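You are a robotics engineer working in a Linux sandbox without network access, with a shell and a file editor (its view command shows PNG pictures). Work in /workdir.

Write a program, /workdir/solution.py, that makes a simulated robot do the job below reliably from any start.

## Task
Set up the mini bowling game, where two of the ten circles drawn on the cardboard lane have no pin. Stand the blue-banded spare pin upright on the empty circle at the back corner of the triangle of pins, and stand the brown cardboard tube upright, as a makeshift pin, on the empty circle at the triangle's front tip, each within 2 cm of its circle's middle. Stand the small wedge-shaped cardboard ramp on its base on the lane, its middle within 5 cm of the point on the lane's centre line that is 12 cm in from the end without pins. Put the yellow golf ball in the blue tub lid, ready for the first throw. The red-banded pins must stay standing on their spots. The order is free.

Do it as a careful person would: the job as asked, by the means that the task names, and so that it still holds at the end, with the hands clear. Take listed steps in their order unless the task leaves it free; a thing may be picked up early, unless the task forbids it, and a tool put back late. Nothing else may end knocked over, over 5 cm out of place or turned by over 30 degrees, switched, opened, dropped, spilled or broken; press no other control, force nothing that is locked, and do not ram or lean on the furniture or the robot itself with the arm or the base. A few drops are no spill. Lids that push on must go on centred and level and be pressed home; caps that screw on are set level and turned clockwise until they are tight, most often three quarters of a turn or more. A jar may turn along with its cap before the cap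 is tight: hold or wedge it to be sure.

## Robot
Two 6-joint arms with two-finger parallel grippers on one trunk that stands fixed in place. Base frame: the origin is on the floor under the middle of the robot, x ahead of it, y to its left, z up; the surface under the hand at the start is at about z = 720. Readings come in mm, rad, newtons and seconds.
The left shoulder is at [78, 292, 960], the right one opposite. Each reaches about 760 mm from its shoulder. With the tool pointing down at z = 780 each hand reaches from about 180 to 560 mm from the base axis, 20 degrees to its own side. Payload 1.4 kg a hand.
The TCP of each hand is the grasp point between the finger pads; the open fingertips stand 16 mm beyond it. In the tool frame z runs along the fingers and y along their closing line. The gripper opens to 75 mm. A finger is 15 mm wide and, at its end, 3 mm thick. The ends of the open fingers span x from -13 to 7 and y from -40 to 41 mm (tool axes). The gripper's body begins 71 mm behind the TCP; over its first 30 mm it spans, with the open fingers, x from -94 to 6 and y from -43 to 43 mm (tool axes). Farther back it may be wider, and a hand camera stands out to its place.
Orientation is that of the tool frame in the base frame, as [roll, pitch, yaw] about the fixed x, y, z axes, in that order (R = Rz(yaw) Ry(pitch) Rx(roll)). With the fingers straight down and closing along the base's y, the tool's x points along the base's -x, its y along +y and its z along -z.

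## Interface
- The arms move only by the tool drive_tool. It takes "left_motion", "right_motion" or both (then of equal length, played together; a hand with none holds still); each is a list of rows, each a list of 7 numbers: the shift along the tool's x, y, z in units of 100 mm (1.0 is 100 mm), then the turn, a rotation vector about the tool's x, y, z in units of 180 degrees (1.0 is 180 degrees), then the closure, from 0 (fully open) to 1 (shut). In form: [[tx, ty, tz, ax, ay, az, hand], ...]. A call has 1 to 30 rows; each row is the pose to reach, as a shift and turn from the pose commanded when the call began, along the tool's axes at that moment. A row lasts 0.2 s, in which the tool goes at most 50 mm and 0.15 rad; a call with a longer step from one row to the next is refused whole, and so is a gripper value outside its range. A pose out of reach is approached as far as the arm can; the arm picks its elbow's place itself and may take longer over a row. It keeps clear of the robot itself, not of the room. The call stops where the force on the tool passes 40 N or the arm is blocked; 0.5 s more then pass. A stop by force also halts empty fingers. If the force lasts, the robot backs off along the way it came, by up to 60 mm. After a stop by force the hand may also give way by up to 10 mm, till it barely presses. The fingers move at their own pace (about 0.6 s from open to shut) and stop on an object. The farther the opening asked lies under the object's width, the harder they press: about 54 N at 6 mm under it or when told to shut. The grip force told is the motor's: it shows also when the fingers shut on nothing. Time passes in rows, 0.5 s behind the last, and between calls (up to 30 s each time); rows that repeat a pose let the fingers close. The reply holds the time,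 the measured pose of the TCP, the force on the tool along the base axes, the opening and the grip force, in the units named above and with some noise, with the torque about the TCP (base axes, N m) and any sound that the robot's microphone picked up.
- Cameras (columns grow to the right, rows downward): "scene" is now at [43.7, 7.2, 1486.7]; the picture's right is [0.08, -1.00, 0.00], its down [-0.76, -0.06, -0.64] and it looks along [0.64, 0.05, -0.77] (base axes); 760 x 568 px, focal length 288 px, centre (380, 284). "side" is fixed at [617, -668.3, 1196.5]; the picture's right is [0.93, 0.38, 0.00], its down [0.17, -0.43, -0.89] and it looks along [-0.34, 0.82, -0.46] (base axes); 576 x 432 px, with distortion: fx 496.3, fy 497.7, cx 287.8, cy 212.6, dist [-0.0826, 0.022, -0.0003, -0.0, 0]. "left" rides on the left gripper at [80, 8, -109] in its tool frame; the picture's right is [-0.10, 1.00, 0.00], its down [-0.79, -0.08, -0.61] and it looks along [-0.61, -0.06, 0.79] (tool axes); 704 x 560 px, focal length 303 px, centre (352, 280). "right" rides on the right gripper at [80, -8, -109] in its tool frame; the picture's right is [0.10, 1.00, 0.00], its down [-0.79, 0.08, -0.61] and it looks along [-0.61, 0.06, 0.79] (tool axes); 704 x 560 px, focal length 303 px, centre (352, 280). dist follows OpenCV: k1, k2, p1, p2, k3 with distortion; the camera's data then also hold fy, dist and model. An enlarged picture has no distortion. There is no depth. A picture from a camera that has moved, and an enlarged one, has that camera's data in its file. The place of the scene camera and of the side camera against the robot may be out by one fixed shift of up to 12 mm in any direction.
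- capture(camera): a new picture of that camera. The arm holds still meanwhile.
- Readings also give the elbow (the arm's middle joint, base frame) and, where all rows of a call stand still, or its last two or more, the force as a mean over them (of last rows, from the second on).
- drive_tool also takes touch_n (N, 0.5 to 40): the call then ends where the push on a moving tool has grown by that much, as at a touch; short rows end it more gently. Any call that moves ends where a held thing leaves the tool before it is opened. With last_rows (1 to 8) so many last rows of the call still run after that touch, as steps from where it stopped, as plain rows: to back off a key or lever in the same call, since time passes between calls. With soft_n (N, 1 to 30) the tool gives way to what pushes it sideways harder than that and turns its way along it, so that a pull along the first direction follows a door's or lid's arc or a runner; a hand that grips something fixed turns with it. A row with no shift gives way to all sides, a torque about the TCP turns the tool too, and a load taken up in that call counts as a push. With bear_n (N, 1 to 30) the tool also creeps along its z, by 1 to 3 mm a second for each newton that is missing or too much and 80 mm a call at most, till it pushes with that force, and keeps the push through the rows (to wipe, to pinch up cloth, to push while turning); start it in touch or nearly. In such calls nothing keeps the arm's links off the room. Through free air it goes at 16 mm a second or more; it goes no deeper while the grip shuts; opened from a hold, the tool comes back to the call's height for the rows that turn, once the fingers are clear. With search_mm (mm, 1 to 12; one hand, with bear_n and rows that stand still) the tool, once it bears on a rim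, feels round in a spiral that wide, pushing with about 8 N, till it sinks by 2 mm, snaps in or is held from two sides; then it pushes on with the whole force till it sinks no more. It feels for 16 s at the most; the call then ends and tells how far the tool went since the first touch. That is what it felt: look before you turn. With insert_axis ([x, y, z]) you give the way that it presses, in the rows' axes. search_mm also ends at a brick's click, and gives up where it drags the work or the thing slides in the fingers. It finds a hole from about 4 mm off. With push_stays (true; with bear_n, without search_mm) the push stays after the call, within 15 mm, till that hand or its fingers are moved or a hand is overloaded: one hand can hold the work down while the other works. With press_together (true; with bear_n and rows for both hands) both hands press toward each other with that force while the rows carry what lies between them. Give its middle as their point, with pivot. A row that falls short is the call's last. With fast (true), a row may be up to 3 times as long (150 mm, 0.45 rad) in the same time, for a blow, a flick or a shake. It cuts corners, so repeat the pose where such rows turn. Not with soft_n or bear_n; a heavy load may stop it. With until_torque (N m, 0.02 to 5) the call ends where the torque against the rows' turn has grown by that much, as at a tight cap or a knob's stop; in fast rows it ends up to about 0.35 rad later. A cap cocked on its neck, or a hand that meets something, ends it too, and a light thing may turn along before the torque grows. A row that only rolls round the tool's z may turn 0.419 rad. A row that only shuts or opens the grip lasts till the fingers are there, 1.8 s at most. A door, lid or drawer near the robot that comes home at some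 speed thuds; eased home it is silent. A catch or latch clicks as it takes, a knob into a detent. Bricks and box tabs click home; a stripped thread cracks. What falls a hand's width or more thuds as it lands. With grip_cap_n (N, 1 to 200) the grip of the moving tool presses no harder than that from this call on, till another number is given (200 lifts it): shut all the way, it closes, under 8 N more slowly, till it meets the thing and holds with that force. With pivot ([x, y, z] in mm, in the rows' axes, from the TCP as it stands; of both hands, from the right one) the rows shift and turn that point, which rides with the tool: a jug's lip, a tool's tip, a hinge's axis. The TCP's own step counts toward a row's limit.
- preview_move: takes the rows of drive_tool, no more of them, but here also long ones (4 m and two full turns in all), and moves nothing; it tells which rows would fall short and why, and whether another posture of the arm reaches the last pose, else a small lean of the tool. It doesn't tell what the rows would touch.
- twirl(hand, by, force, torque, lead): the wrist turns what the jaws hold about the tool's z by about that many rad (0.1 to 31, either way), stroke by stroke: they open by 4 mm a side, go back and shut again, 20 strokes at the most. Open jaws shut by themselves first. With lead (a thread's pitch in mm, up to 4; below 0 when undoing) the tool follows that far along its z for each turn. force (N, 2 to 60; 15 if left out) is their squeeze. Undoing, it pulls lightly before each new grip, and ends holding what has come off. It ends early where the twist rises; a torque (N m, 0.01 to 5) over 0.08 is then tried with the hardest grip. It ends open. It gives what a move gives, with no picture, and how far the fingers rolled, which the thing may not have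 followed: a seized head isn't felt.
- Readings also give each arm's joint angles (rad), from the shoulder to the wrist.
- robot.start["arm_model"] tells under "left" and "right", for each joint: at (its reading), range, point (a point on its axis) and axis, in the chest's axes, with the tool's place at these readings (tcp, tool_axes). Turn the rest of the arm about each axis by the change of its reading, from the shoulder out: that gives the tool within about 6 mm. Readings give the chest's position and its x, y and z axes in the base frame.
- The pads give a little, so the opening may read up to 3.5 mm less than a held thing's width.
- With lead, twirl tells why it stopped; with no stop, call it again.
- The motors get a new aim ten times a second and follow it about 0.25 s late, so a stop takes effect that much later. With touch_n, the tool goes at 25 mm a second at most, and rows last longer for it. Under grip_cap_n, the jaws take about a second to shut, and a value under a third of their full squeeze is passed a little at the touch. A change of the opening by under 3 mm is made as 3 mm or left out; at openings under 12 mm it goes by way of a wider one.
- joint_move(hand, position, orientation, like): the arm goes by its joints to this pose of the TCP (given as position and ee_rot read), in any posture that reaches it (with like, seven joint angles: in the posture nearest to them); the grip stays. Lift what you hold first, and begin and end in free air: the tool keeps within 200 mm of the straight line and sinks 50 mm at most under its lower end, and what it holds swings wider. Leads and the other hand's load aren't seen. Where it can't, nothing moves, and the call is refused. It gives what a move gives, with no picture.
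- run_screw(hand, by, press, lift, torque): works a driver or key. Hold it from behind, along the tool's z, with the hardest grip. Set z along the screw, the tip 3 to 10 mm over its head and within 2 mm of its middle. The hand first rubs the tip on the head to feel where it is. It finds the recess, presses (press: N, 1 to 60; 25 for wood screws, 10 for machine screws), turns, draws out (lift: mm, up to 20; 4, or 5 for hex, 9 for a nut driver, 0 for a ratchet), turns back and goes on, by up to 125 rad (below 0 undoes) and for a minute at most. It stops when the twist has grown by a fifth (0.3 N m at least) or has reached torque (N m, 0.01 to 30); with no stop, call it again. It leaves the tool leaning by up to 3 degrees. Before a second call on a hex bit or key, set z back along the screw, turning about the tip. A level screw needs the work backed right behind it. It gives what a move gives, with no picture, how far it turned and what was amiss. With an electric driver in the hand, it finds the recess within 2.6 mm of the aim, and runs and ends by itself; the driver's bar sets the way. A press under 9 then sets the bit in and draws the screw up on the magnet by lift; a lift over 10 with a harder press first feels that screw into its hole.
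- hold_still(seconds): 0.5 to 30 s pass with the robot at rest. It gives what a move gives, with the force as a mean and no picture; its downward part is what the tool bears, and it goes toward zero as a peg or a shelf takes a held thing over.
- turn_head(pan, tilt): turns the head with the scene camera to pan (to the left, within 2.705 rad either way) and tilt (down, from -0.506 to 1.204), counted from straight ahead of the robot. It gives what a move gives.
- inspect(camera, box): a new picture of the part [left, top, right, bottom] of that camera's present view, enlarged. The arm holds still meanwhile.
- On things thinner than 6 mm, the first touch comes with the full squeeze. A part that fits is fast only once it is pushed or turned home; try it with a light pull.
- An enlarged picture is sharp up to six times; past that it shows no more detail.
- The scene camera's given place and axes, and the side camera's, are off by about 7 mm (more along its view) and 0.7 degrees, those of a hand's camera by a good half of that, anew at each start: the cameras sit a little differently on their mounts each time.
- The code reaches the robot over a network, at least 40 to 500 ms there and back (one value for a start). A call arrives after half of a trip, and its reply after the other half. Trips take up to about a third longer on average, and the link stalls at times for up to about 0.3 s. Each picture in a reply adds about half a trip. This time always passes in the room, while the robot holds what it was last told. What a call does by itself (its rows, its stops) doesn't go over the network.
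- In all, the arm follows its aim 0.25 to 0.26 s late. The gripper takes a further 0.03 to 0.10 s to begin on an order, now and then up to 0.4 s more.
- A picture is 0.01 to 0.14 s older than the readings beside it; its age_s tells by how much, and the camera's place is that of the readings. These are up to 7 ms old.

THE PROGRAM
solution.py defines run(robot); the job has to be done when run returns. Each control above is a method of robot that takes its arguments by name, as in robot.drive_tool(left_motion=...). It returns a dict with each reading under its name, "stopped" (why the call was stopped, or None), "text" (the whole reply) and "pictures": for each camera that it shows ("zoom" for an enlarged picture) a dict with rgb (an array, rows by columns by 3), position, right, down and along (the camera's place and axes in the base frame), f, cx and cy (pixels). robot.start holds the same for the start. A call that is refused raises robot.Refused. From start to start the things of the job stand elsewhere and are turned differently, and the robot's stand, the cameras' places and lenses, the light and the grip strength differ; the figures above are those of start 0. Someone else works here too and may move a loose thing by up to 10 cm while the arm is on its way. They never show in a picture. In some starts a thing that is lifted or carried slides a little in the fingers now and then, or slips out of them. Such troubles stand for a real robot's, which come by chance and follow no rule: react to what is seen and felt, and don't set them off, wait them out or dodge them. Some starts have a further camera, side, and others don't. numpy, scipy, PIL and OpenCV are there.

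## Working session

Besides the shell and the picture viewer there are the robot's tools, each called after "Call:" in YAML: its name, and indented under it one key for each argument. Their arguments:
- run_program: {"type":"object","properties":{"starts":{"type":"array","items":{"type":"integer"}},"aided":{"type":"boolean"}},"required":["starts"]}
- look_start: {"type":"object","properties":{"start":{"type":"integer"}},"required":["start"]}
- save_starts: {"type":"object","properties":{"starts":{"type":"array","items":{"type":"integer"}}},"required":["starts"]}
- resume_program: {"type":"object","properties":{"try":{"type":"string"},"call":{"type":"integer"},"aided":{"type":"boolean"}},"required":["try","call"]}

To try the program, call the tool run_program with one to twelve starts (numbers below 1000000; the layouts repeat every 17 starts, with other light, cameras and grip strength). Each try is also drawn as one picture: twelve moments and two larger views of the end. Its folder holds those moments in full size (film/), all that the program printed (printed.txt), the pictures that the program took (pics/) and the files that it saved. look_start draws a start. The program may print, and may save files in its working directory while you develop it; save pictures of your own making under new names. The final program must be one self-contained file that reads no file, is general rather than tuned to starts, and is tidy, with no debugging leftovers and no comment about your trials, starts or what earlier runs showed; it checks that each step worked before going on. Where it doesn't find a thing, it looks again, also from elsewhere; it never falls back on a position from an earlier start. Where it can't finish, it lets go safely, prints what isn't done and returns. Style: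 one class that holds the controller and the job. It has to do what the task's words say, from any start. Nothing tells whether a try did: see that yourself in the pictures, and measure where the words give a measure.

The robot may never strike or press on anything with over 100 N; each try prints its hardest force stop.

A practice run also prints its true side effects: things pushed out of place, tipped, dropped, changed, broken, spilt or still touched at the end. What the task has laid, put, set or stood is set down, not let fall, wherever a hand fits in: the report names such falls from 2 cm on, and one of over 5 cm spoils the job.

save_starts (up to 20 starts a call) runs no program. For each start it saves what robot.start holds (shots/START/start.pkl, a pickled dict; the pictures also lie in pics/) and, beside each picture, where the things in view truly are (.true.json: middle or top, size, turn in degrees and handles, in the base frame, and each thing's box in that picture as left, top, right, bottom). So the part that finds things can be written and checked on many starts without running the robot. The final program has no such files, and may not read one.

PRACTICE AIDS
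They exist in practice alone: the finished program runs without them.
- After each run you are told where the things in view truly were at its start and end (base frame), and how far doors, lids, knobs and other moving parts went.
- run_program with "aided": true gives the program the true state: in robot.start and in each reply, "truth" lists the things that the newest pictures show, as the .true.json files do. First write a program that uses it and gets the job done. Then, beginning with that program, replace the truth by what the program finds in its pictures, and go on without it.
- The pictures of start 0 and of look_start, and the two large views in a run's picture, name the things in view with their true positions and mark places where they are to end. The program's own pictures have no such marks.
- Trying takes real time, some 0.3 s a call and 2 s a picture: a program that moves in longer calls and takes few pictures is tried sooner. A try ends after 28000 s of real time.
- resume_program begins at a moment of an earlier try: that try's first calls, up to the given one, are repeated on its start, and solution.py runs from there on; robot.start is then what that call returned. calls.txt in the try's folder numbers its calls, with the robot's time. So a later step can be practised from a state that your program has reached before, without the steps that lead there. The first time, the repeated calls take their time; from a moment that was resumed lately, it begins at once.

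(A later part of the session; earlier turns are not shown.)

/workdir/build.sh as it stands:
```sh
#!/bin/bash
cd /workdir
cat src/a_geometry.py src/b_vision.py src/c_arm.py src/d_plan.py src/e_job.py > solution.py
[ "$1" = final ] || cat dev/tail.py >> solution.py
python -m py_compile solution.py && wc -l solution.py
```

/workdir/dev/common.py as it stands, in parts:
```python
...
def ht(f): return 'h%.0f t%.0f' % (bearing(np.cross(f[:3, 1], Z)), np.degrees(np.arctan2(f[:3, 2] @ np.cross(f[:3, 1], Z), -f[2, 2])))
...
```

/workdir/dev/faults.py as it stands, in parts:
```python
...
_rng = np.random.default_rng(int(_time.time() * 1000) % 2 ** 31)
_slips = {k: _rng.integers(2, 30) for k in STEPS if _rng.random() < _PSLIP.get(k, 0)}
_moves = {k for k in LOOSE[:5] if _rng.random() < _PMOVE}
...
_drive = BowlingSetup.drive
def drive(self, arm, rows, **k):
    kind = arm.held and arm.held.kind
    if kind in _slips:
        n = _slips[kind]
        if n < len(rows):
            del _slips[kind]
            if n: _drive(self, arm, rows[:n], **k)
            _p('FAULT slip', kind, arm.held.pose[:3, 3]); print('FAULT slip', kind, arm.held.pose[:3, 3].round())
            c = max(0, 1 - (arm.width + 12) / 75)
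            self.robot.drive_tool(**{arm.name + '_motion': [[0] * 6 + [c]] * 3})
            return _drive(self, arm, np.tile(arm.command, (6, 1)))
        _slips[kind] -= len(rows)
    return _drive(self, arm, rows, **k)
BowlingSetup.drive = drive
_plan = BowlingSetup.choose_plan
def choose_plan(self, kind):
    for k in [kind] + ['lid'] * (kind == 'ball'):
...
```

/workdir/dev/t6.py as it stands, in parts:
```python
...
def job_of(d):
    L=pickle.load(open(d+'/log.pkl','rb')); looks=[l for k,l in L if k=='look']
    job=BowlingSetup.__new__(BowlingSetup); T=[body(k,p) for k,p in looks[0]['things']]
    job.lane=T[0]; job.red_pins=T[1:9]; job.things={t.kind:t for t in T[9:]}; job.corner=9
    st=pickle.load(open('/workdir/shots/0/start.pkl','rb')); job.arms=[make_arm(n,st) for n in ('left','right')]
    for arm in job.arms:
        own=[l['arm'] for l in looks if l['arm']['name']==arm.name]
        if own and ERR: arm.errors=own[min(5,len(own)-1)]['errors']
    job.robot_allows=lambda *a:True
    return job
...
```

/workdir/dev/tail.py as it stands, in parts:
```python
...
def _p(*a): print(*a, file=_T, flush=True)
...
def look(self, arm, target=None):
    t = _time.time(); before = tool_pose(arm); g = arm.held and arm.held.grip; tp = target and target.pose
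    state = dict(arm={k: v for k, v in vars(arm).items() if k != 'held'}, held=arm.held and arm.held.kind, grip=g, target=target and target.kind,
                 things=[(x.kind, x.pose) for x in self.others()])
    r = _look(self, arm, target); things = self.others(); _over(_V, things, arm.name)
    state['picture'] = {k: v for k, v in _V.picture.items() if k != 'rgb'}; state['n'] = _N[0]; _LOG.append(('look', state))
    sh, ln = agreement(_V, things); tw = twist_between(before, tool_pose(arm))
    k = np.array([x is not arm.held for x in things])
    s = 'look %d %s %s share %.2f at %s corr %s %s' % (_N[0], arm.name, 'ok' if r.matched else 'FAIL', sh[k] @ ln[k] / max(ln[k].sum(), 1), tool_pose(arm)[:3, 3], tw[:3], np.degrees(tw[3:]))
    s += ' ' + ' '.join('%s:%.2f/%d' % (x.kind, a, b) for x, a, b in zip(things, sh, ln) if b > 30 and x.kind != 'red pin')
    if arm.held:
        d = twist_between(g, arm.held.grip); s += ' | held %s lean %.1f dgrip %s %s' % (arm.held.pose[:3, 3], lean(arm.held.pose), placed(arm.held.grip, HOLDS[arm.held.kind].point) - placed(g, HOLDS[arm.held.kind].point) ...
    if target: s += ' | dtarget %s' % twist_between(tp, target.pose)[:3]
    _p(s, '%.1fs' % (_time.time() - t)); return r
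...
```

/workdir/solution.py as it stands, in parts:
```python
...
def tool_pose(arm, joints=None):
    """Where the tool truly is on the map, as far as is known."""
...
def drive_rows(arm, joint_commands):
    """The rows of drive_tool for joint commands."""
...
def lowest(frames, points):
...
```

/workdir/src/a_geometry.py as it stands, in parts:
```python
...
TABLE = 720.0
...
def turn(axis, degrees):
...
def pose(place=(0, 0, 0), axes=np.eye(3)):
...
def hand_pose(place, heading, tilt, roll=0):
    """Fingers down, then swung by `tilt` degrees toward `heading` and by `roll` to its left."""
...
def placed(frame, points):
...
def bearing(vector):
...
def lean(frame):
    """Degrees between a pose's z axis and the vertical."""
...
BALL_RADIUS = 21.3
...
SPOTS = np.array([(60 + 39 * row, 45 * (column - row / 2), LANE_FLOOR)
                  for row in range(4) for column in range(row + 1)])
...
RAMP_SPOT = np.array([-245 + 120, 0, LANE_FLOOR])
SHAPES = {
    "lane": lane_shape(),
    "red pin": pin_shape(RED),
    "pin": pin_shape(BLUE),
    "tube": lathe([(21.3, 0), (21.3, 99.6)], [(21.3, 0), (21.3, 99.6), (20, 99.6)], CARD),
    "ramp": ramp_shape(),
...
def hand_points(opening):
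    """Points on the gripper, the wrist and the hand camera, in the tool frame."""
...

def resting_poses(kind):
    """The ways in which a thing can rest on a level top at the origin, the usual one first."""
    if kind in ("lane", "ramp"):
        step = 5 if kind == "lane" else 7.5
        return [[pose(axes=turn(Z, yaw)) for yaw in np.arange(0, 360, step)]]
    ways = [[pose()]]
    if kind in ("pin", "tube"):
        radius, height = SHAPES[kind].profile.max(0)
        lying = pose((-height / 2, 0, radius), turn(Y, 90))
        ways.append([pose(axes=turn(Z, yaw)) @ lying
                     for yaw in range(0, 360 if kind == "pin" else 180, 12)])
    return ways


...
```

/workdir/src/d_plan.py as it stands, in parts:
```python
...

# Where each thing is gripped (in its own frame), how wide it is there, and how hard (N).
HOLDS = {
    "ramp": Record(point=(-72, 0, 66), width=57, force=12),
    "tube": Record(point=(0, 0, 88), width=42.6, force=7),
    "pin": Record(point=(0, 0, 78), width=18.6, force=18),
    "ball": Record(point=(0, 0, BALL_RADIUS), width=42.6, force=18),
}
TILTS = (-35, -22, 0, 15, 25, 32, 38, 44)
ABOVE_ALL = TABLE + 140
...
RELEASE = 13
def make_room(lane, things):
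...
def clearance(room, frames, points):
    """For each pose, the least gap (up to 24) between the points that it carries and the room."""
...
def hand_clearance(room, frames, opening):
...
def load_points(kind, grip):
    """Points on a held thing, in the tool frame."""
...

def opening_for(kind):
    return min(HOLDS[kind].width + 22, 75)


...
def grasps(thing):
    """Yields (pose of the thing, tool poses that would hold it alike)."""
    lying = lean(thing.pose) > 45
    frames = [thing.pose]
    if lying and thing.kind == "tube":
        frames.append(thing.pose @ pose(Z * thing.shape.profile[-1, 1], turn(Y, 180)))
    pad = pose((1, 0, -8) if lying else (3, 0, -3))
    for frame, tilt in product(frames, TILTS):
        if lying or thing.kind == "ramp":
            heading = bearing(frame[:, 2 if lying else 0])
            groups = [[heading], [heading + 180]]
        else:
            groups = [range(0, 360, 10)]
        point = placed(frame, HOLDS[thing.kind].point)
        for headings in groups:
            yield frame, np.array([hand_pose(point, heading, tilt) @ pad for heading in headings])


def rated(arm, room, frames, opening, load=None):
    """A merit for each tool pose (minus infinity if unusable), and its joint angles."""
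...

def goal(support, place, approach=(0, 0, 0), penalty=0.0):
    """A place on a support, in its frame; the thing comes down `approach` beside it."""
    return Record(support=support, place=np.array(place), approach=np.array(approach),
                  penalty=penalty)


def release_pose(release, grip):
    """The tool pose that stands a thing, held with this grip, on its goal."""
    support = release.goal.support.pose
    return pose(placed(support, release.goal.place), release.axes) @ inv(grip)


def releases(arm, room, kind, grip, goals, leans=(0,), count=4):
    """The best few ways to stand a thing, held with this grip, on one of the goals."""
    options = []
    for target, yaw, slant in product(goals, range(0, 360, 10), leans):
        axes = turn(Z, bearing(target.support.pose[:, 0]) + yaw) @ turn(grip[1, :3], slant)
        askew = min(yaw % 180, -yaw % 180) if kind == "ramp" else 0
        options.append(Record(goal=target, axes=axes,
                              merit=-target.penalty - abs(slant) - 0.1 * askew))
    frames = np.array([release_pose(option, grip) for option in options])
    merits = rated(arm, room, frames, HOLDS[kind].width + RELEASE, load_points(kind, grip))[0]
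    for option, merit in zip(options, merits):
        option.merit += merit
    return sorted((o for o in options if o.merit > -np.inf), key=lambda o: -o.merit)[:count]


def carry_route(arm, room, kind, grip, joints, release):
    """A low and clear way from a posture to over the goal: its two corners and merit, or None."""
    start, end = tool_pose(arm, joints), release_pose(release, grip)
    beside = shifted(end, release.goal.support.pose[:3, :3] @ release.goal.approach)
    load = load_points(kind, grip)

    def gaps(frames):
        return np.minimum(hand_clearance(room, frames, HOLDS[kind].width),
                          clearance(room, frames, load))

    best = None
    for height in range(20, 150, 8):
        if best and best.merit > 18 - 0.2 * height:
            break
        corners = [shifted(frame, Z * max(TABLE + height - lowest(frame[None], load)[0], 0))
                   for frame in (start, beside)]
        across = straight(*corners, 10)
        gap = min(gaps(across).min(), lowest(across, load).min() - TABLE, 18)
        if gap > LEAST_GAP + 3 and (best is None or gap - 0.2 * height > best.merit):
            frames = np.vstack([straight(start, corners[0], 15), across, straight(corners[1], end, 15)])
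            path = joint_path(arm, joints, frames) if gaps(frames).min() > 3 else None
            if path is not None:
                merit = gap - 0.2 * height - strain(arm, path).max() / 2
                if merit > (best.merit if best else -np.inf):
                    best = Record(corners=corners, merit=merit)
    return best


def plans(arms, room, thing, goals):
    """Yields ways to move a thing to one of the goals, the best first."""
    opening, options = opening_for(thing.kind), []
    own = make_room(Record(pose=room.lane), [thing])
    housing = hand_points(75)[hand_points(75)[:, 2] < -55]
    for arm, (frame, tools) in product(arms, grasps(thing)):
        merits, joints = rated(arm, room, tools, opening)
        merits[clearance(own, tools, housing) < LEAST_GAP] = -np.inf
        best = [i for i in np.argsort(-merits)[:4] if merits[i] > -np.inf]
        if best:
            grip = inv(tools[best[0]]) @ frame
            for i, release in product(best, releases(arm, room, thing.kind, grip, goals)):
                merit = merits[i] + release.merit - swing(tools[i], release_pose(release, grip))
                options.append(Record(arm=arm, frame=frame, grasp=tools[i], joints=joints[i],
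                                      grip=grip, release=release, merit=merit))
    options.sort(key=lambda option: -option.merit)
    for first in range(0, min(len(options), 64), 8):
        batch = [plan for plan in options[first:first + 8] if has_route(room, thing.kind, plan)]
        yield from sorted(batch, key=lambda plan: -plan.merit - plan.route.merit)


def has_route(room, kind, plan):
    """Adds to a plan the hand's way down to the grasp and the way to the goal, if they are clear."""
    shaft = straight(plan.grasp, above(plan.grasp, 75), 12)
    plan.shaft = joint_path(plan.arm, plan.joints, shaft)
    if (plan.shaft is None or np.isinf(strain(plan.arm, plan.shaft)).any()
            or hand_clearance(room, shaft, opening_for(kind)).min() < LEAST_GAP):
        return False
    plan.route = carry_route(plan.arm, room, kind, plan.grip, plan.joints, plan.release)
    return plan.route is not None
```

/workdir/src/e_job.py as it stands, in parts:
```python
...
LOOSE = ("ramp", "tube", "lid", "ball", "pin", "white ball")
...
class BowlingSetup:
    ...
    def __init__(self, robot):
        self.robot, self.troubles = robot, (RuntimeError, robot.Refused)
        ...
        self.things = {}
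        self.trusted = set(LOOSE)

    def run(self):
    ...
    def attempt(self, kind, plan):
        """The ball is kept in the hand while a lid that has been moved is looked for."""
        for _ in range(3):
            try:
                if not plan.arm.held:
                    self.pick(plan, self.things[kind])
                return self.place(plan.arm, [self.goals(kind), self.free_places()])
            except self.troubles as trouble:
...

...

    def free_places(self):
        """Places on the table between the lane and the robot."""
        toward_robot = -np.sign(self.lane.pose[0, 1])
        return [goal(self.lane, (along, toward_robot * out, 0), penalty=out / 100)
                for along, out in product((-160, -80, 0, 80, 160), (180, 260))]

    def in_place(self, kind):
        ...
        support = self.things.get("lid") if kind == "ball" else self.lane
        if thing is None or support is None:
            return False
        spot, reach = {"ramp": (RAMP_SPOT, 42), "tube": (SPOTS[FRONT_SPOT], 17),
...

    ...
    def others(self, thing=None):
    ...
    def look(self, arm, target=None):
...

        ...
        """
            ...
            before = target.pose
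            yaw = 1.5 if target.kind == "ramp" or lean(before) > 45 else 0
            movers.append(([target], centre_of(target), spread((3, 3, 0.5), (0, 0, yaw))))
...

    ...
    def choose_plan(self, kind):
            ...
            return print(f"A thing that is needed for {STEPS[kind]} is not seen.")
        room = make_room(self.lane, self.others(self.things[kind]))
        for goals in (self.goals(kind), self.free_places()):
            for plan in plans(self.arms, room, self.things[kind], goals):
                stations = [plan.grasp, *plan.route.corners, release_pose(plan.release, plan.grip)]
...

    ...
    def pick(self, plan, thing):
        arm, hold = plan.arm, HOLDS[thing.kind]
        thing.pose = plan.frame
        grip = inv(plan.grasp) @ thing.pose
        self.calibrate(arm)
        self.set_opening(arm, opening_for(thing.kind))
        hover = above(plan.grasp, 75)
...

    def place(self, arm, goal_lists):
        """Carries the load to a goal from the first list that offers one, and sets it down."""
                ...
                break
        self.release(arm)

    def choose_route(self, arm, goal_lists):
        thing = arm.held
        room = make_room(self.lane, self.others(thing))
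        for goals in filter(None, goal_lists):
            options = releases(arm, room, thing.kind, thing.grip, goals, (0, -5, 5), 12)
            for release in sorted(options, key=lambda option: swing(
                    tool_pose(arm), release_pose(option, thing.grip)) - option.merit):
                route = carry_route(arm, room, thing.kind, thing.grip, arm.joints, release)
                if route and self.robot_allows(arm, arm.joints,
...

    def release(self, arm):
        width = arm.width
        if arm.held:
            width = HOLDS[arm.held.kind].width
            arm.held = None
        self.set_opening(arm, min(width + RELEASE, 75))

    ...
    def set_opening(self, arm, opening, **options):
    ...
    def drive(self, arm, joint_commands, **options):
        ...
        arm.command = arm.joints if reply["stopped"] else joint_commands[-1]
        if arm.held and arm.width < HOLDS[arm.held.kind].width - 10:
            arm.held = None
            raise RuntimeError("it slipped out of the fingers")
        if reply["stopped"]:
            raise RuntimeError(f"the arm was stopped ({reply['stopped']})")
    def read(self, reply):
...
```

```bash
cd /workdir && cp -r src dev/src_v013 && python - <<'E'
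import re
def sub(path, pairs):
    s=open(path).read()
    for a,b in pairs:
        assert s.count(a)==1,(s.count(a),a)
        s=s.replace(a,b)
    open(path,'w').write(s)

sub('src/a_geometry.py',[
('''    if kind in ("pin", "tube"):
        radius, height = SHAPES[kind].profile.max(0)
        lying = pose((-height / 2, 0, radius), turn(Y, 90))
        ways.append([pose(axes=turn(Z, yaw)) @ lying
''','''    if kind in ("pin", "tube"):
        ways.append([pose(axes=turn(Z, yaw)) @ lying_pose(kind)
'''),
('''def resting_poses(kind):''','''def lying_pose(kind):
    """A round thing on its side, with its middle over the origin and its top toward x."""
    radius, height = SHAPES[kind].profile.max(0)
    return pose((-height / 2, 0, radius), turn(Y, 90))


def is_lying(thing):
    return lean(thing.pose) > 45


def resting_poses(kind):'''),
])

sub('src/d_plan.py',[
('''# Where each thing is gripped (in its own frame), how wide it is there, and how hard (N).
HOLDS = {
    "ramp": Record(point=(-72, 0, 66), width=57, force=12),
    "tube": Record(point=(0, 0, 88), width=42.6, force=7),
    "pin": Record(point=(0, 0, 78), width=18.6, force=18),
    "ball": Record(point=(0, 0, BALL_RADIUS), width=42.6, force=18),
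}
''','''# Where a thing is gripped (in its own frame), how wide it is there, and how hard (N).
# A standing thing is taken by its first hold, a lying one by any.
HOLDS = [
    Record(kind="ramp", point=(-72, 0, 66), width=57, force=12),
    Record(kind="tube", point=(0, 0, 88), width=42.6, force=7),
    Record(kind="tube", point=(0, 0, 60), width=42.6, force=7),
    Record(kind="pin", point=(0, 0, 78), width=18.6, force=18),
    Record(kind="pin", point=(0, 0, 30), width=30.4, force=18),
    Record(kind="ball", point=(0, 0, BALL_RADIUS), width=42.6, force=18),
]
'''),
('''def opening_for(kind):
    return min(HOLDS[kind].width + 22, 75)''','''def opening_for(hold):
    return min(hold.width + 22, 75)'''),
('''    """Yields (pose of the thing, tool poses that would hold it alike)."""
    lying = lean(thing.pose) > 45
    frames = [thing.pose]
    if lying and thing.kind == "tube":
        frames.append(thing.pose @ pose(Z * thing.shape.profile[-1, 1], turn(Y, 180)))
    pad = pose((1, 0, -8) if lying else (3, 0, -3))
    for frame, tilt in product(frames, TILTS):
        if lying or thing.kind == "ramp":
            heading = bearing(frame[:, 2 if lying else 0])
            groups = [[heading], [heading + 180]]
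        else:
            groups = [range(0, 360, 10)]
        point = placed(frame, HOLDS[thing.kind].point)
        for headings in groups:
            yield frame, np.array([hand_pose(point, heading, tilt) @ pad for heading in headings])
''','''    """Yields (hold, pose of the thing, tool poses that would hold it alike)."""
    lying, frames = is_lying(thing), [thing.pose]
    if lying and thing.kind == "tube":
        frames.append(thing.pose @ pose(Z * thing.shape.profile[-1, 1], turn(X, 180)))
    holds = [hold for hold in HOLDS if hold.kind == thing.kind]
    holds, rolls = (holds, (0, -15, 15)) if lying else (holds[:1], (0,))
    pad = pose((1, 0, -8) if lying else (3, 0, -3))
    for hold, frame, tilt, roll in product(holds, frames, TILTS, rolls):
        if lying or thing.kind == "ramp":
            heading = bearing(frame[:, 2 if lying else 0])
            groups = [[heading], [heading + 180]]
        else:
            groups = [range(0, 360, 10)]
        point = placed(frame, hold.point)
        for headings in groups:
            yield hold, frame, np.array([hand_pose(point, h, tilt, roll) @ pad for h in headings])
'''),
('''def goal(support, place, approach=(0, 0, 0), penalty=0.0):
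    """A place on a support, in its frame; the thing comes down `approach` beside it."""
    return Record(support=support, place=np.array(place), approach=np.array(approach),
                  penalty=penalty)
''','''def goal(support, place, approach=(0, 0, 0), penalty=0.0, rest=np.eye(4), yaws=range(0, 360, 10)):
    """A place on a support, in its frame, with how a thing may rest and be turned there.

    The thing comes down `approach` beside the place.
    """
    return Record(support=support, place=np.array(place), approach=np.array(approach),
                  penalty=penalty, rest=rest, yaws=yaws)
'''),
('''    """The tool pose that stands a thing, held with this grip, on its goal."""
    support = release.goal.support.pose
    return pose(placed(support, release.goal.place), release.axes) @ inv(grip)
''','''    """The tool pose that sets a thing, held with this grip, on its goal."""
    target = release.goal
    return pose(placed(target.support.pose, target.place), release.axes) @ target.rest @ inv(grip)
'''),
('''def releases(arm, room, kind, grip, goals, leans=(0,), count=4):
    """The best few ways to stand a thing, held with this grip, on one of the goals."""
    options = []
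    for target, yaw, slant in product(goals, range(0, 360, 10), leans):
        axes = turn(Z, bearing(target.support.pose[:, 0]) + yaw) @ turn(grip[1, :3], slant)
        askew = min(yaw % 180, -yaw % 180) if kind == "ramp" else 0
        options.append(Record(goal=target, axes=axes,
                              merit=-target.penalty - abs(slant) - 0.1 * askew))
    frames = np.array([release_pose(option, grip) for option in options])
    merits = rated(arm, room, frames, HOLDS[kind].width + RELEASE, load_points(kind, grip))[0]
''','''def releases(arm, room, hold, grip, goals, leans=(0,), count=4):
    """The best few ways to set a thing, held with this grip, on one of the goals."""
    options = []
    for target, slant in product(goals, leans):
        for yaw in target.yaws:
            axes = turn(Z, bearing(target.support.pose[:, 0]) + yaw) @ turn(grip[1, :3], slant)
            askew = min(yaw % 180, -yaw % 180) if hold.kind == "ramp" else 0
            options.append(Record(goal=target, axes=axes,
                                  merit=-target.penalty - abs(slant) - 0.1 * askew))
    frames = np.array([release_pose(option, grip) for option in options])
    merits = rated(arm, room, frames, hold.width + RELEASE, load_points(hold.kind, grip))[0]
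'''),
('def carry_route(arm, room, kind, grip, joints, release):','def carry_route(arm, room, hold, grip, joints, release):'),
('''    load = load_points(kind, grip)

    def gaps(frames):
        return np.minimum(hand_clearance(room, frames, HOLDS[kind].width),
                          clearance(room, frames, load))
''','''    load = load_points(hold.kind, grip)

    def gaps(frames):
        return np.minimum(hand_clearance(room, frames, hold.width), clearance(room, frames, load))
'''),
('''    opening, options = opening_for(thing.kind), []
    own = make_room(Record(pose=room.lane), [thing])
    housing = hand_points(75)[hand_points(75)[:, 2] < -55]
    for arm, (frame, tools) in product(arms, grasps(thing)):
        merits, joints = rated(arm, room, tools, opening)
''','''    own, options = make_room(Record(pose=room.lane), [thing]), []
    housing = hand_points(75)[hand_points(75)[:, 2] < -55]
    for arm, (hold, frame, tools) in product(arms, grasps(thing)):
        merits, joints = rated(arm, room, tools, opening_for(hold))
'''),
('''releases(arm, room, thing.kind, grip, goals)):''','''releases(arm, room, hold, grip, goals)):'''),
('''                options.append(Record(arm=arm, frame=frame, grasp=tools[i], joints=joints[i],
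                                      grip=grip, release=release, merit=merit))''',
'''                options.append(Record(arm=arm, hold=hold, frame=frame, grasp=tools[i], grip=grip,
                                      joints=joints[i], release=release, merit=merit))'''),
('if has_route(room, thing.kind, plan)]','if has_route(room, plan)]'),
('def has_route(room, kind, plan):','def has_route(room, plan):'),
('shaft, opening_for(kind)).min()','shaft, opening_for(plan.hold)).min()'),
('carry_route(plan.arm, room, kind, plan.grip','carry_route(plan.arm, room, plan.hold, plan.grip'),
])

sub('src/e_job.py',[
('''        self.trusted = set(LOOSE)
''','''        self.trusted, self.dropped = set(LOOSE), set()
'''),
('''        """The ball is kept in the hand while a lid that has been moved is looked for."""
        for _ in range(3):''','''        """The ball is kept in the hand while a lid that has been moved is looked for."""
        lying = is_lying(self.things[kind])
        for _ in range(3):'''),
('[self.goals(kind), self.free_places()])','self.destinations(kind, lying))'),
('''    def free_places(self):
        """Places on the table between the lane and the robot."""
        toward_robot = -np.sign(self.lane.pose[0, 1])
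        return [goal(self.lane, (along, toward_robot * out, 0), penalty=out / 100)
                for along, out in product((-160, -80, 0, 80, 160), (180, 260))]
''','''    def free_places(self, outs=(180, 260), **attitude):
        """Places on the table between the lane and the robot."""
        toward_robot = -np.sign(self.lane.pose[0, 1])
        return [goal(self.lane, (along, toward_robot * out, 0), penalty=out / 100, **attitude)
                for along, out in product((-160, -80, 0, 80, 160), outs)]

    def destinations(self, kind, lying):
        """Lists of places for a thing, the most wanted first.

        A lying thing is stood up on the open table, or else laid where there is room to do that.
        """
        if not lying:
            return [self.goals(kind), self.free_places()]
        away = np.arange(-20, 21, 10) - bearing(self.lane.pose[:, 0])
        return [self.free_places(), self.free_places((270, 310), rest=lying_pose(kind), yaws=away)]
'''),
('''        if thing is None or support is None:
            return False''','''        if thing is None or support is None or kind in self.dropped:
            return False'''),
('target.kind == "ramp" or lean(before) > 45','target.kind == "ramp" or is_lying(target)'),
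('''        room = make_room(self.lane, self.others(self.things[kind]))
        for goals in (self.goals(kind), self.free_places()):
            for plan in plans(self.arms, room, self.things[kind], goals):''',
'''        thing = self.things[kind]
        room = make_room(self.lane, self.others(thing))
        for goals in self.destinations(kind, is_lying(thing)):
            for plan in plans(self.arms, room, thing, goals):'''),
('''        arm, hold = plan.arm, HOLDS[thing.kind]
        thing.pose = plan.frame''','''        arm, hold = plan.arm, plan.hold
        thing.pose, thing.hold = plan.frame, hold'''),
('self.set_opening(arm, opening_for(thing.kind))','self.set_opening(arm, opening_for(hold))'),
('''                break
        self.release(arm)

    def choose_route''','''                break
        self.release(arm)
        self.dropped.discard(thing.kind)

    def choose_route'''),
('releases(arm, room, thing.kind, thing.grip','releases(arm, room, thing.hold, thing.grip'),
('carry_route(arm, room, thing.kind, thing.grip','carry_route(arm, room, thing.hold, thing.grip'),
('''        width = arm.width
        if arm.held:
            width = HOLDS[arm.held.kind].width
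            arm.held = None
''','''        width = arm.held.hold.width if arm.held else arm.width
        arm.held = None
'''),
('''        if arm.held and arm.width < HOLDS[arm.held.kind].width - 10:
            arm.held = None
            raise RuntimeError("it slipped out of the fingers")
''','''        if arm.held and arm.width < arm.held.hold.width - 10:
            self.note_fall(arm)
            raise RuntimeError("it slipped out of the fingers")
'''),
('''    def release(self, arm):''','''    def note_fall(self, arm):
        """A thing that has fallen is first looked for straight below, and is set down anew."""
        thing, arm.held = arm.held, None
        thing.pose = pose((*thing.pose[:2, 3], TABLE + 1), turn(Z, bearing(thing.pose[:, 0])))
        self.dropped.add(thing.kind)

    def release(self, arm):'''),
])
sub('dev/tail.py',[('placed(arm.held.grip, HOLDS[arm.held.kind].point) - placed(g, HOLDS[arm.held.kind].point)','placed(arm.held.grip, arm.held.hold.point) - placed(g, arm.held.hold.point)')])
sub('dev/t6.py',[('job.corner=9','job.corner=9; job.dropped=set()'),('opening_for(kind)','opening_for(r.hold)'),('HOLDS[kind].width','r.hold.width')])
E
grep -n "HOLDS" src/*.py; cd dev && OMP_NUM_THREADS=1 timeout 570 python t10.py 48 | grep -v "OK .*upright"
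```

```text
src/d_plan.py:5:HOLDS = [
src/d_plan.py:66:    holds = [hold for hold in HOLDS if hold.kind == thing.kind]
0 BAD 101 pin lying   out loc [154. 166.] axis  -67: l h-67t15>h-20t15(lay) l h-20t0>h-20t0(lay) l h-20t0>h-20t0(lay) l h-20t0>h-20t0(lay) 55s
2 OK  333 pin lying   out loc [ 16. 200.] axis -144: l h36t25>h89t-65 l h0t25>h10t25 16s
3 OK  t34 pin lying   out loc [121. 161.] axis   34: l h34t15>h20t15(lay) l h20t0>h10t0(lay) l h10t-22>h-30t68 l h-30t15>h-30t15 25s
5 BAD t39 pin lying   out loc [205. 196.] axis   -0: l h-0t0>h-20t0(lay) l h-20t0>h-20t0(lay) l h-20t0>h-20t0(lay) l h-20t0>h-20t0(lay) 30s
6 BAD 444 pin lying   out loc [150. 341.] axis -117: l h-117t15>h-20t15(lay) l h-20t0>h-20t0(lay) l h-20t0>h-20t0(lay) l h-20t0>h-20t0(lay) 50s
8 BAD t49 pin lying   out loc [160. 153.] axis  -47: NONE 7s
12 OK  101 tube lying   out loc [ 39. 167.] axis  -51: l h-51t15>h-110t-75 l h-70t38>h-10t38 24s
18 OK  444 tube lying   in  loc [40. 32.] axis  -19: l h-19t25>h-20t25(lay) l h-20t0>h-20t0(lay) r h160t15>h145t-75 l h-40t38>h-70t38 67s
20 OK  t49 tube lying   out loc [-28. 219.] axis   19: l h-161t-22>h-45t68 l h-50t25>h-70t25 26s
22 OK  t52 tube lying   out loc [  4. 278.] axis  165: l h-15t0>h-0t0(lay) l h-0t-22>h-25t68 l h-30t38>h-70t38 54s
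24 OK  101 pin lying   out loc [143. 249.] axis -157: l h23t25>h90t-65 l h-10t25>h-10t25 20s
25 OK  215 pin lying   out loc [ 19. 270.] axis    1: l h1t-22>h-51t68 l h-30t15>h-30t15 12s
28 BAD t36 pin lying   out loc [192. 331.] axis -143: NONE 16s
29 BAD t39 pin lying   out loc [154. 145.] axis   47: NONE 7s
30 OK  444 pin lying   out loc [148. 231.] axis  -78: l h-78t-35>h0t55 l h-10t15>h-10t15 10s
32 BAD t49 pin lying   out loc [125. 153.] axis   84: l h84t15>h-20t15(lay) l h-20t0>h-20t0(lay) l h-20t0>h-20t0(lay) l h-20t0>h-20t0(lay) 25s
33 OK  t50 pin lying   out loc [181. 180.] axis -171: l h9t25>h-100t-65 l h0t25>h-0t25 19s
35 OK  t60 pin lying   out loc [192. 173.] axis  -67: l h113t15>h90t-75 l h10t0>h10t0 19s
36 OK  101 tube lying   out loc [ 25. 175.] axis -114: l h66t38>h-90t-52 l h0t38>h-10t38 89s
38 OK  333 tube lying   out loc [-61. 172.] axis  -60: l h-60t44>h-111t-46 l h-20t44>h-20t44 19s
43 OK  t47 tube lying   out loc [ 21. 241.] axis -149: l h31t38>h-99t-52 l h-10t38>h-10t38 24s
44 OK  t49 tube lying   out loc [105. 164.] axis   58: l h-122t-35>h-30t55 l h-30t25>h-70t25 24s
47 OK  t60 tube lying   out loc [ 31. 224.] axis   65: r h65t44>h140t-46 l h-40t15>h-70t15 31s
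41 of 48
```

```bash
cd /workdir/dev && cat > t11.py <<'E'
from common import *
from multiprocessing import Pool
from t6 import job_of
def one(a):
    d,kind,out,along=a
    job=job_of(d); lane=job.lane
    job.things['ramp'].pose=lane.pose@pose(RAMP_SPOT); job.things['tube'].pose=lane.pose@pose(SPOTS[0]-8*X)
    job.things.pop('ball'); t=job.things[kind]; room=make_room(lane,job.others(t)); s='%s out %d along %d %s:'%(d[-4:],out,along,placed(lane.pose,(along,out,0))[:2].round())
    for yaw in range(0,360,30):
        t.pose=pose(placed(lane.pose,(along,out,0)),turn(Z,yaw))@lying_pose(kind)
        p=next(plans(job.arms[:1],room,t,job.free_places()[::3]),None)
        s+=' %d:%s'%(yaw,'-' if p is None else ht(release_pose(p.release,p.grip)).split()[1]+'/%.0f'%p.merit)
    return s
if __name__=='__main__':
    C=[(d,'pin',o,al) for d in ('/workdir/runs/013_start36','/workdir/runs/013_start50') for o in (190,230,270) for al in (0,110)]
    with Pool(2) as p:
        for o in p.imap(one,C): print(o,flush=True)
E
OMP_NUM_THREADS=1 timeout 570 python t11.py
```

```text
rt36 out 190 along 0 [378. 115.]: 0:- 30:- 60:t-75/19 90:t55/30 120:t-65/26 150:t-65/26 180:t-46/22 210:t68/30 240:t68/31 270:t68/31 300:- 330:-
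rt36 out 190 along 110 [377. 225.]: 0:- 30:- 60:- 90:t68/30 120:t55/30 150:t-65/26 180:t-46/23 210:t-65/24 240:t68/31 270:t55/31 300:- 330:-
rt36 out 230 along 0 [338. 115.]: 0:- 30:- 60:t-65/25 90:t55/30 120:t-65/26 150:t-46/23 180:- 210:t-46/21 240:t68/31 270:t68/31 300:- 330:-
rt36 out 230 along 110 [337. 225.]: 0:- 30:- 60:t68/19 90:t55/30 120:t55/29 150:t-46/23 180:- 210:t-46/21 240:t68/31 270:t55/31 300:t68/23 330:-
rt36 out 270 along 0 [298. 114.]: 0:t68/26 30:t68/22 60:t55/31 90:t55/30 120:t-46/23 150:- 180:- 210:- 240:t-75/19 270:t68/32 300:t68/32 330:t68/27
rt36 out 270 along 110 [297. 224.]: 0:t68/26 30:t68/22 60:t55/31 90:t55/30 120:t-46/22 150:- 180:- 210:- 240:t-65/24 270:t55/31 300:t55/32 330:t68/24
rt50 out 190 along 0 [464. 166.]: 0:- 30:- 60:t-75/19 90:t68/30 120:t-65/25 150:t-65/25 180:t-65/25 210:t55/29 240:t68/31 270:- 300:- 330:-
rt50 out 190 along 110 [463. 276.]: 0:- 30:- 60:- 90:t68/30 120:t55/30 150:t-65/25 180:t-65/25 210:t-65/24 240:t68/30 270:t68/31 300:- 330:-
rt50 out 230 along 0 [424. 165.]: 0:- 30:- 60:t-65/24 90:t68/30 120:t-65/25 150:t-65/25 180:t-65/25 210:t68/30 240:t68/31 270:t68/31 300:- 330:-
rt50 out 230 along 110 [423. 275.]: 0:- 30:- 60:t68/19 90:t68/30 120:t55/30 150:t-65/25 180:t-65/25 210:t-65/24 240:t68/30 270:t68/31 300:t68/22 330:-
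```

```bash
cd /workdir && python - <<'E'
s=open('src/e_job.py').read()
a='''        away = np.arange(-20, 21, 10) - bearing(self.lane.pose[:, 0])
        return [self.free_places(), self.free_places((270, 310), rest=lying_pose(kind), yaws=away)]
'''
b='''        alongside = dict(rest=lying_pose(kind), yaws=(-10, 0, 10, 170, 180, 190))
        return [self.free_places(), self.free_places((210, 250), **alongside)]
'''
assert a in s; open('src/e_job.py','w').write(s.replace(a,b))
s=open('dev/faults.py').read()
i=s.index('def drive('); j=s.index('BowlingSetup.drive = drive')
s=s[:i]+'''def drive(self, arm, rows, **k):
    kind = arm.held and arm.held.kind
    if kind in _slips and len(rows) > 6:
        zs = lowest(tool_pose(arm, rows) @ arm.held.grip, arm.held.shape.skin[:, :3]) - TABLE
        high = np.flatnonzero(zs[:-2] > (20 if kind == 'ball' else 55))
        n = _slips[kind]
        if n < len(high):
            del _slips[kind]; n = high[n]
            part = rows[:n + 3]; rr = drive_rows(arm, part)
            for r in rr[n:]: r[6] = float(max(0, 1 - (arm.width + 14) / 75))
            self.read(self.robot.drive_tool(**{arm.name + '_motion': rr})); arm.command = part[-1]
            _p('FAULT slip', kind, arm.held.pose[:3, 3]); print('FAULT slip', kind, arm.held.pose[:3, 3].round())
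            return _drive(self, arm, np.tile(arm.command, (6, 1)))
        _slips[kind] -= len(high)
    return _drive(self, arm, rows, **k)
'''+s[j:]
s=s.replace('_rng.integers(2, 30)','_rng.integers(0, 14)')
open('dev/faults.py','w').write(s)
E
cd dev && OMP_NUM_THREADS=1 timeout 570 python t10.py 9 | grep -v "OK .*upright"; cd ..; ./build.sh; (echo "_PSLIP=dict(ramp=.3,tube=.7,pin=.8,ball=.4); _PMOVE=0"; cat dev/faults.py) >> solution.py; python -m py_compile solution.py
```

```text
0 OK  101 pin lying   out loc [154. 166.] axis  -67: l h113t-22>h80t-22(lay) l h-100t-22>h-20t68 l h-20t25>h-20t25 53s
2 OK  333 pin lying   out loc [ 16. 200.] axis -144: l h36t25>h89t-65 l h0t25>h10t25 15s
3 OK  t34 pin lying   out loc [121. 161.] axis   34: l h34t15>h-80t15(lay) r h100t44>h130t-46 l h-30t15>h-30t15 22s
5 OK  t39 pin lying   out loc [205. 196.] axis   -0: l h-0t15>h-80t15(lay) r h-80t-22>h50t68 l h-30t15>h-30t15 22s
6 OK  444 pin lying   out loc [150. 341.] axis -117: l h63t-22>h-80t-22(lay) l h100t-35>h0t55 l h-10t15>h-10t15 24s
8 OK  t49 pin lying   out loc [160. 153.] axis  -47: l h-47t15>h-80t15(lay) r h-80t-35>h50t55 l h-30t15>h-30t15 20s
9 of 9
1621 solution.py
```

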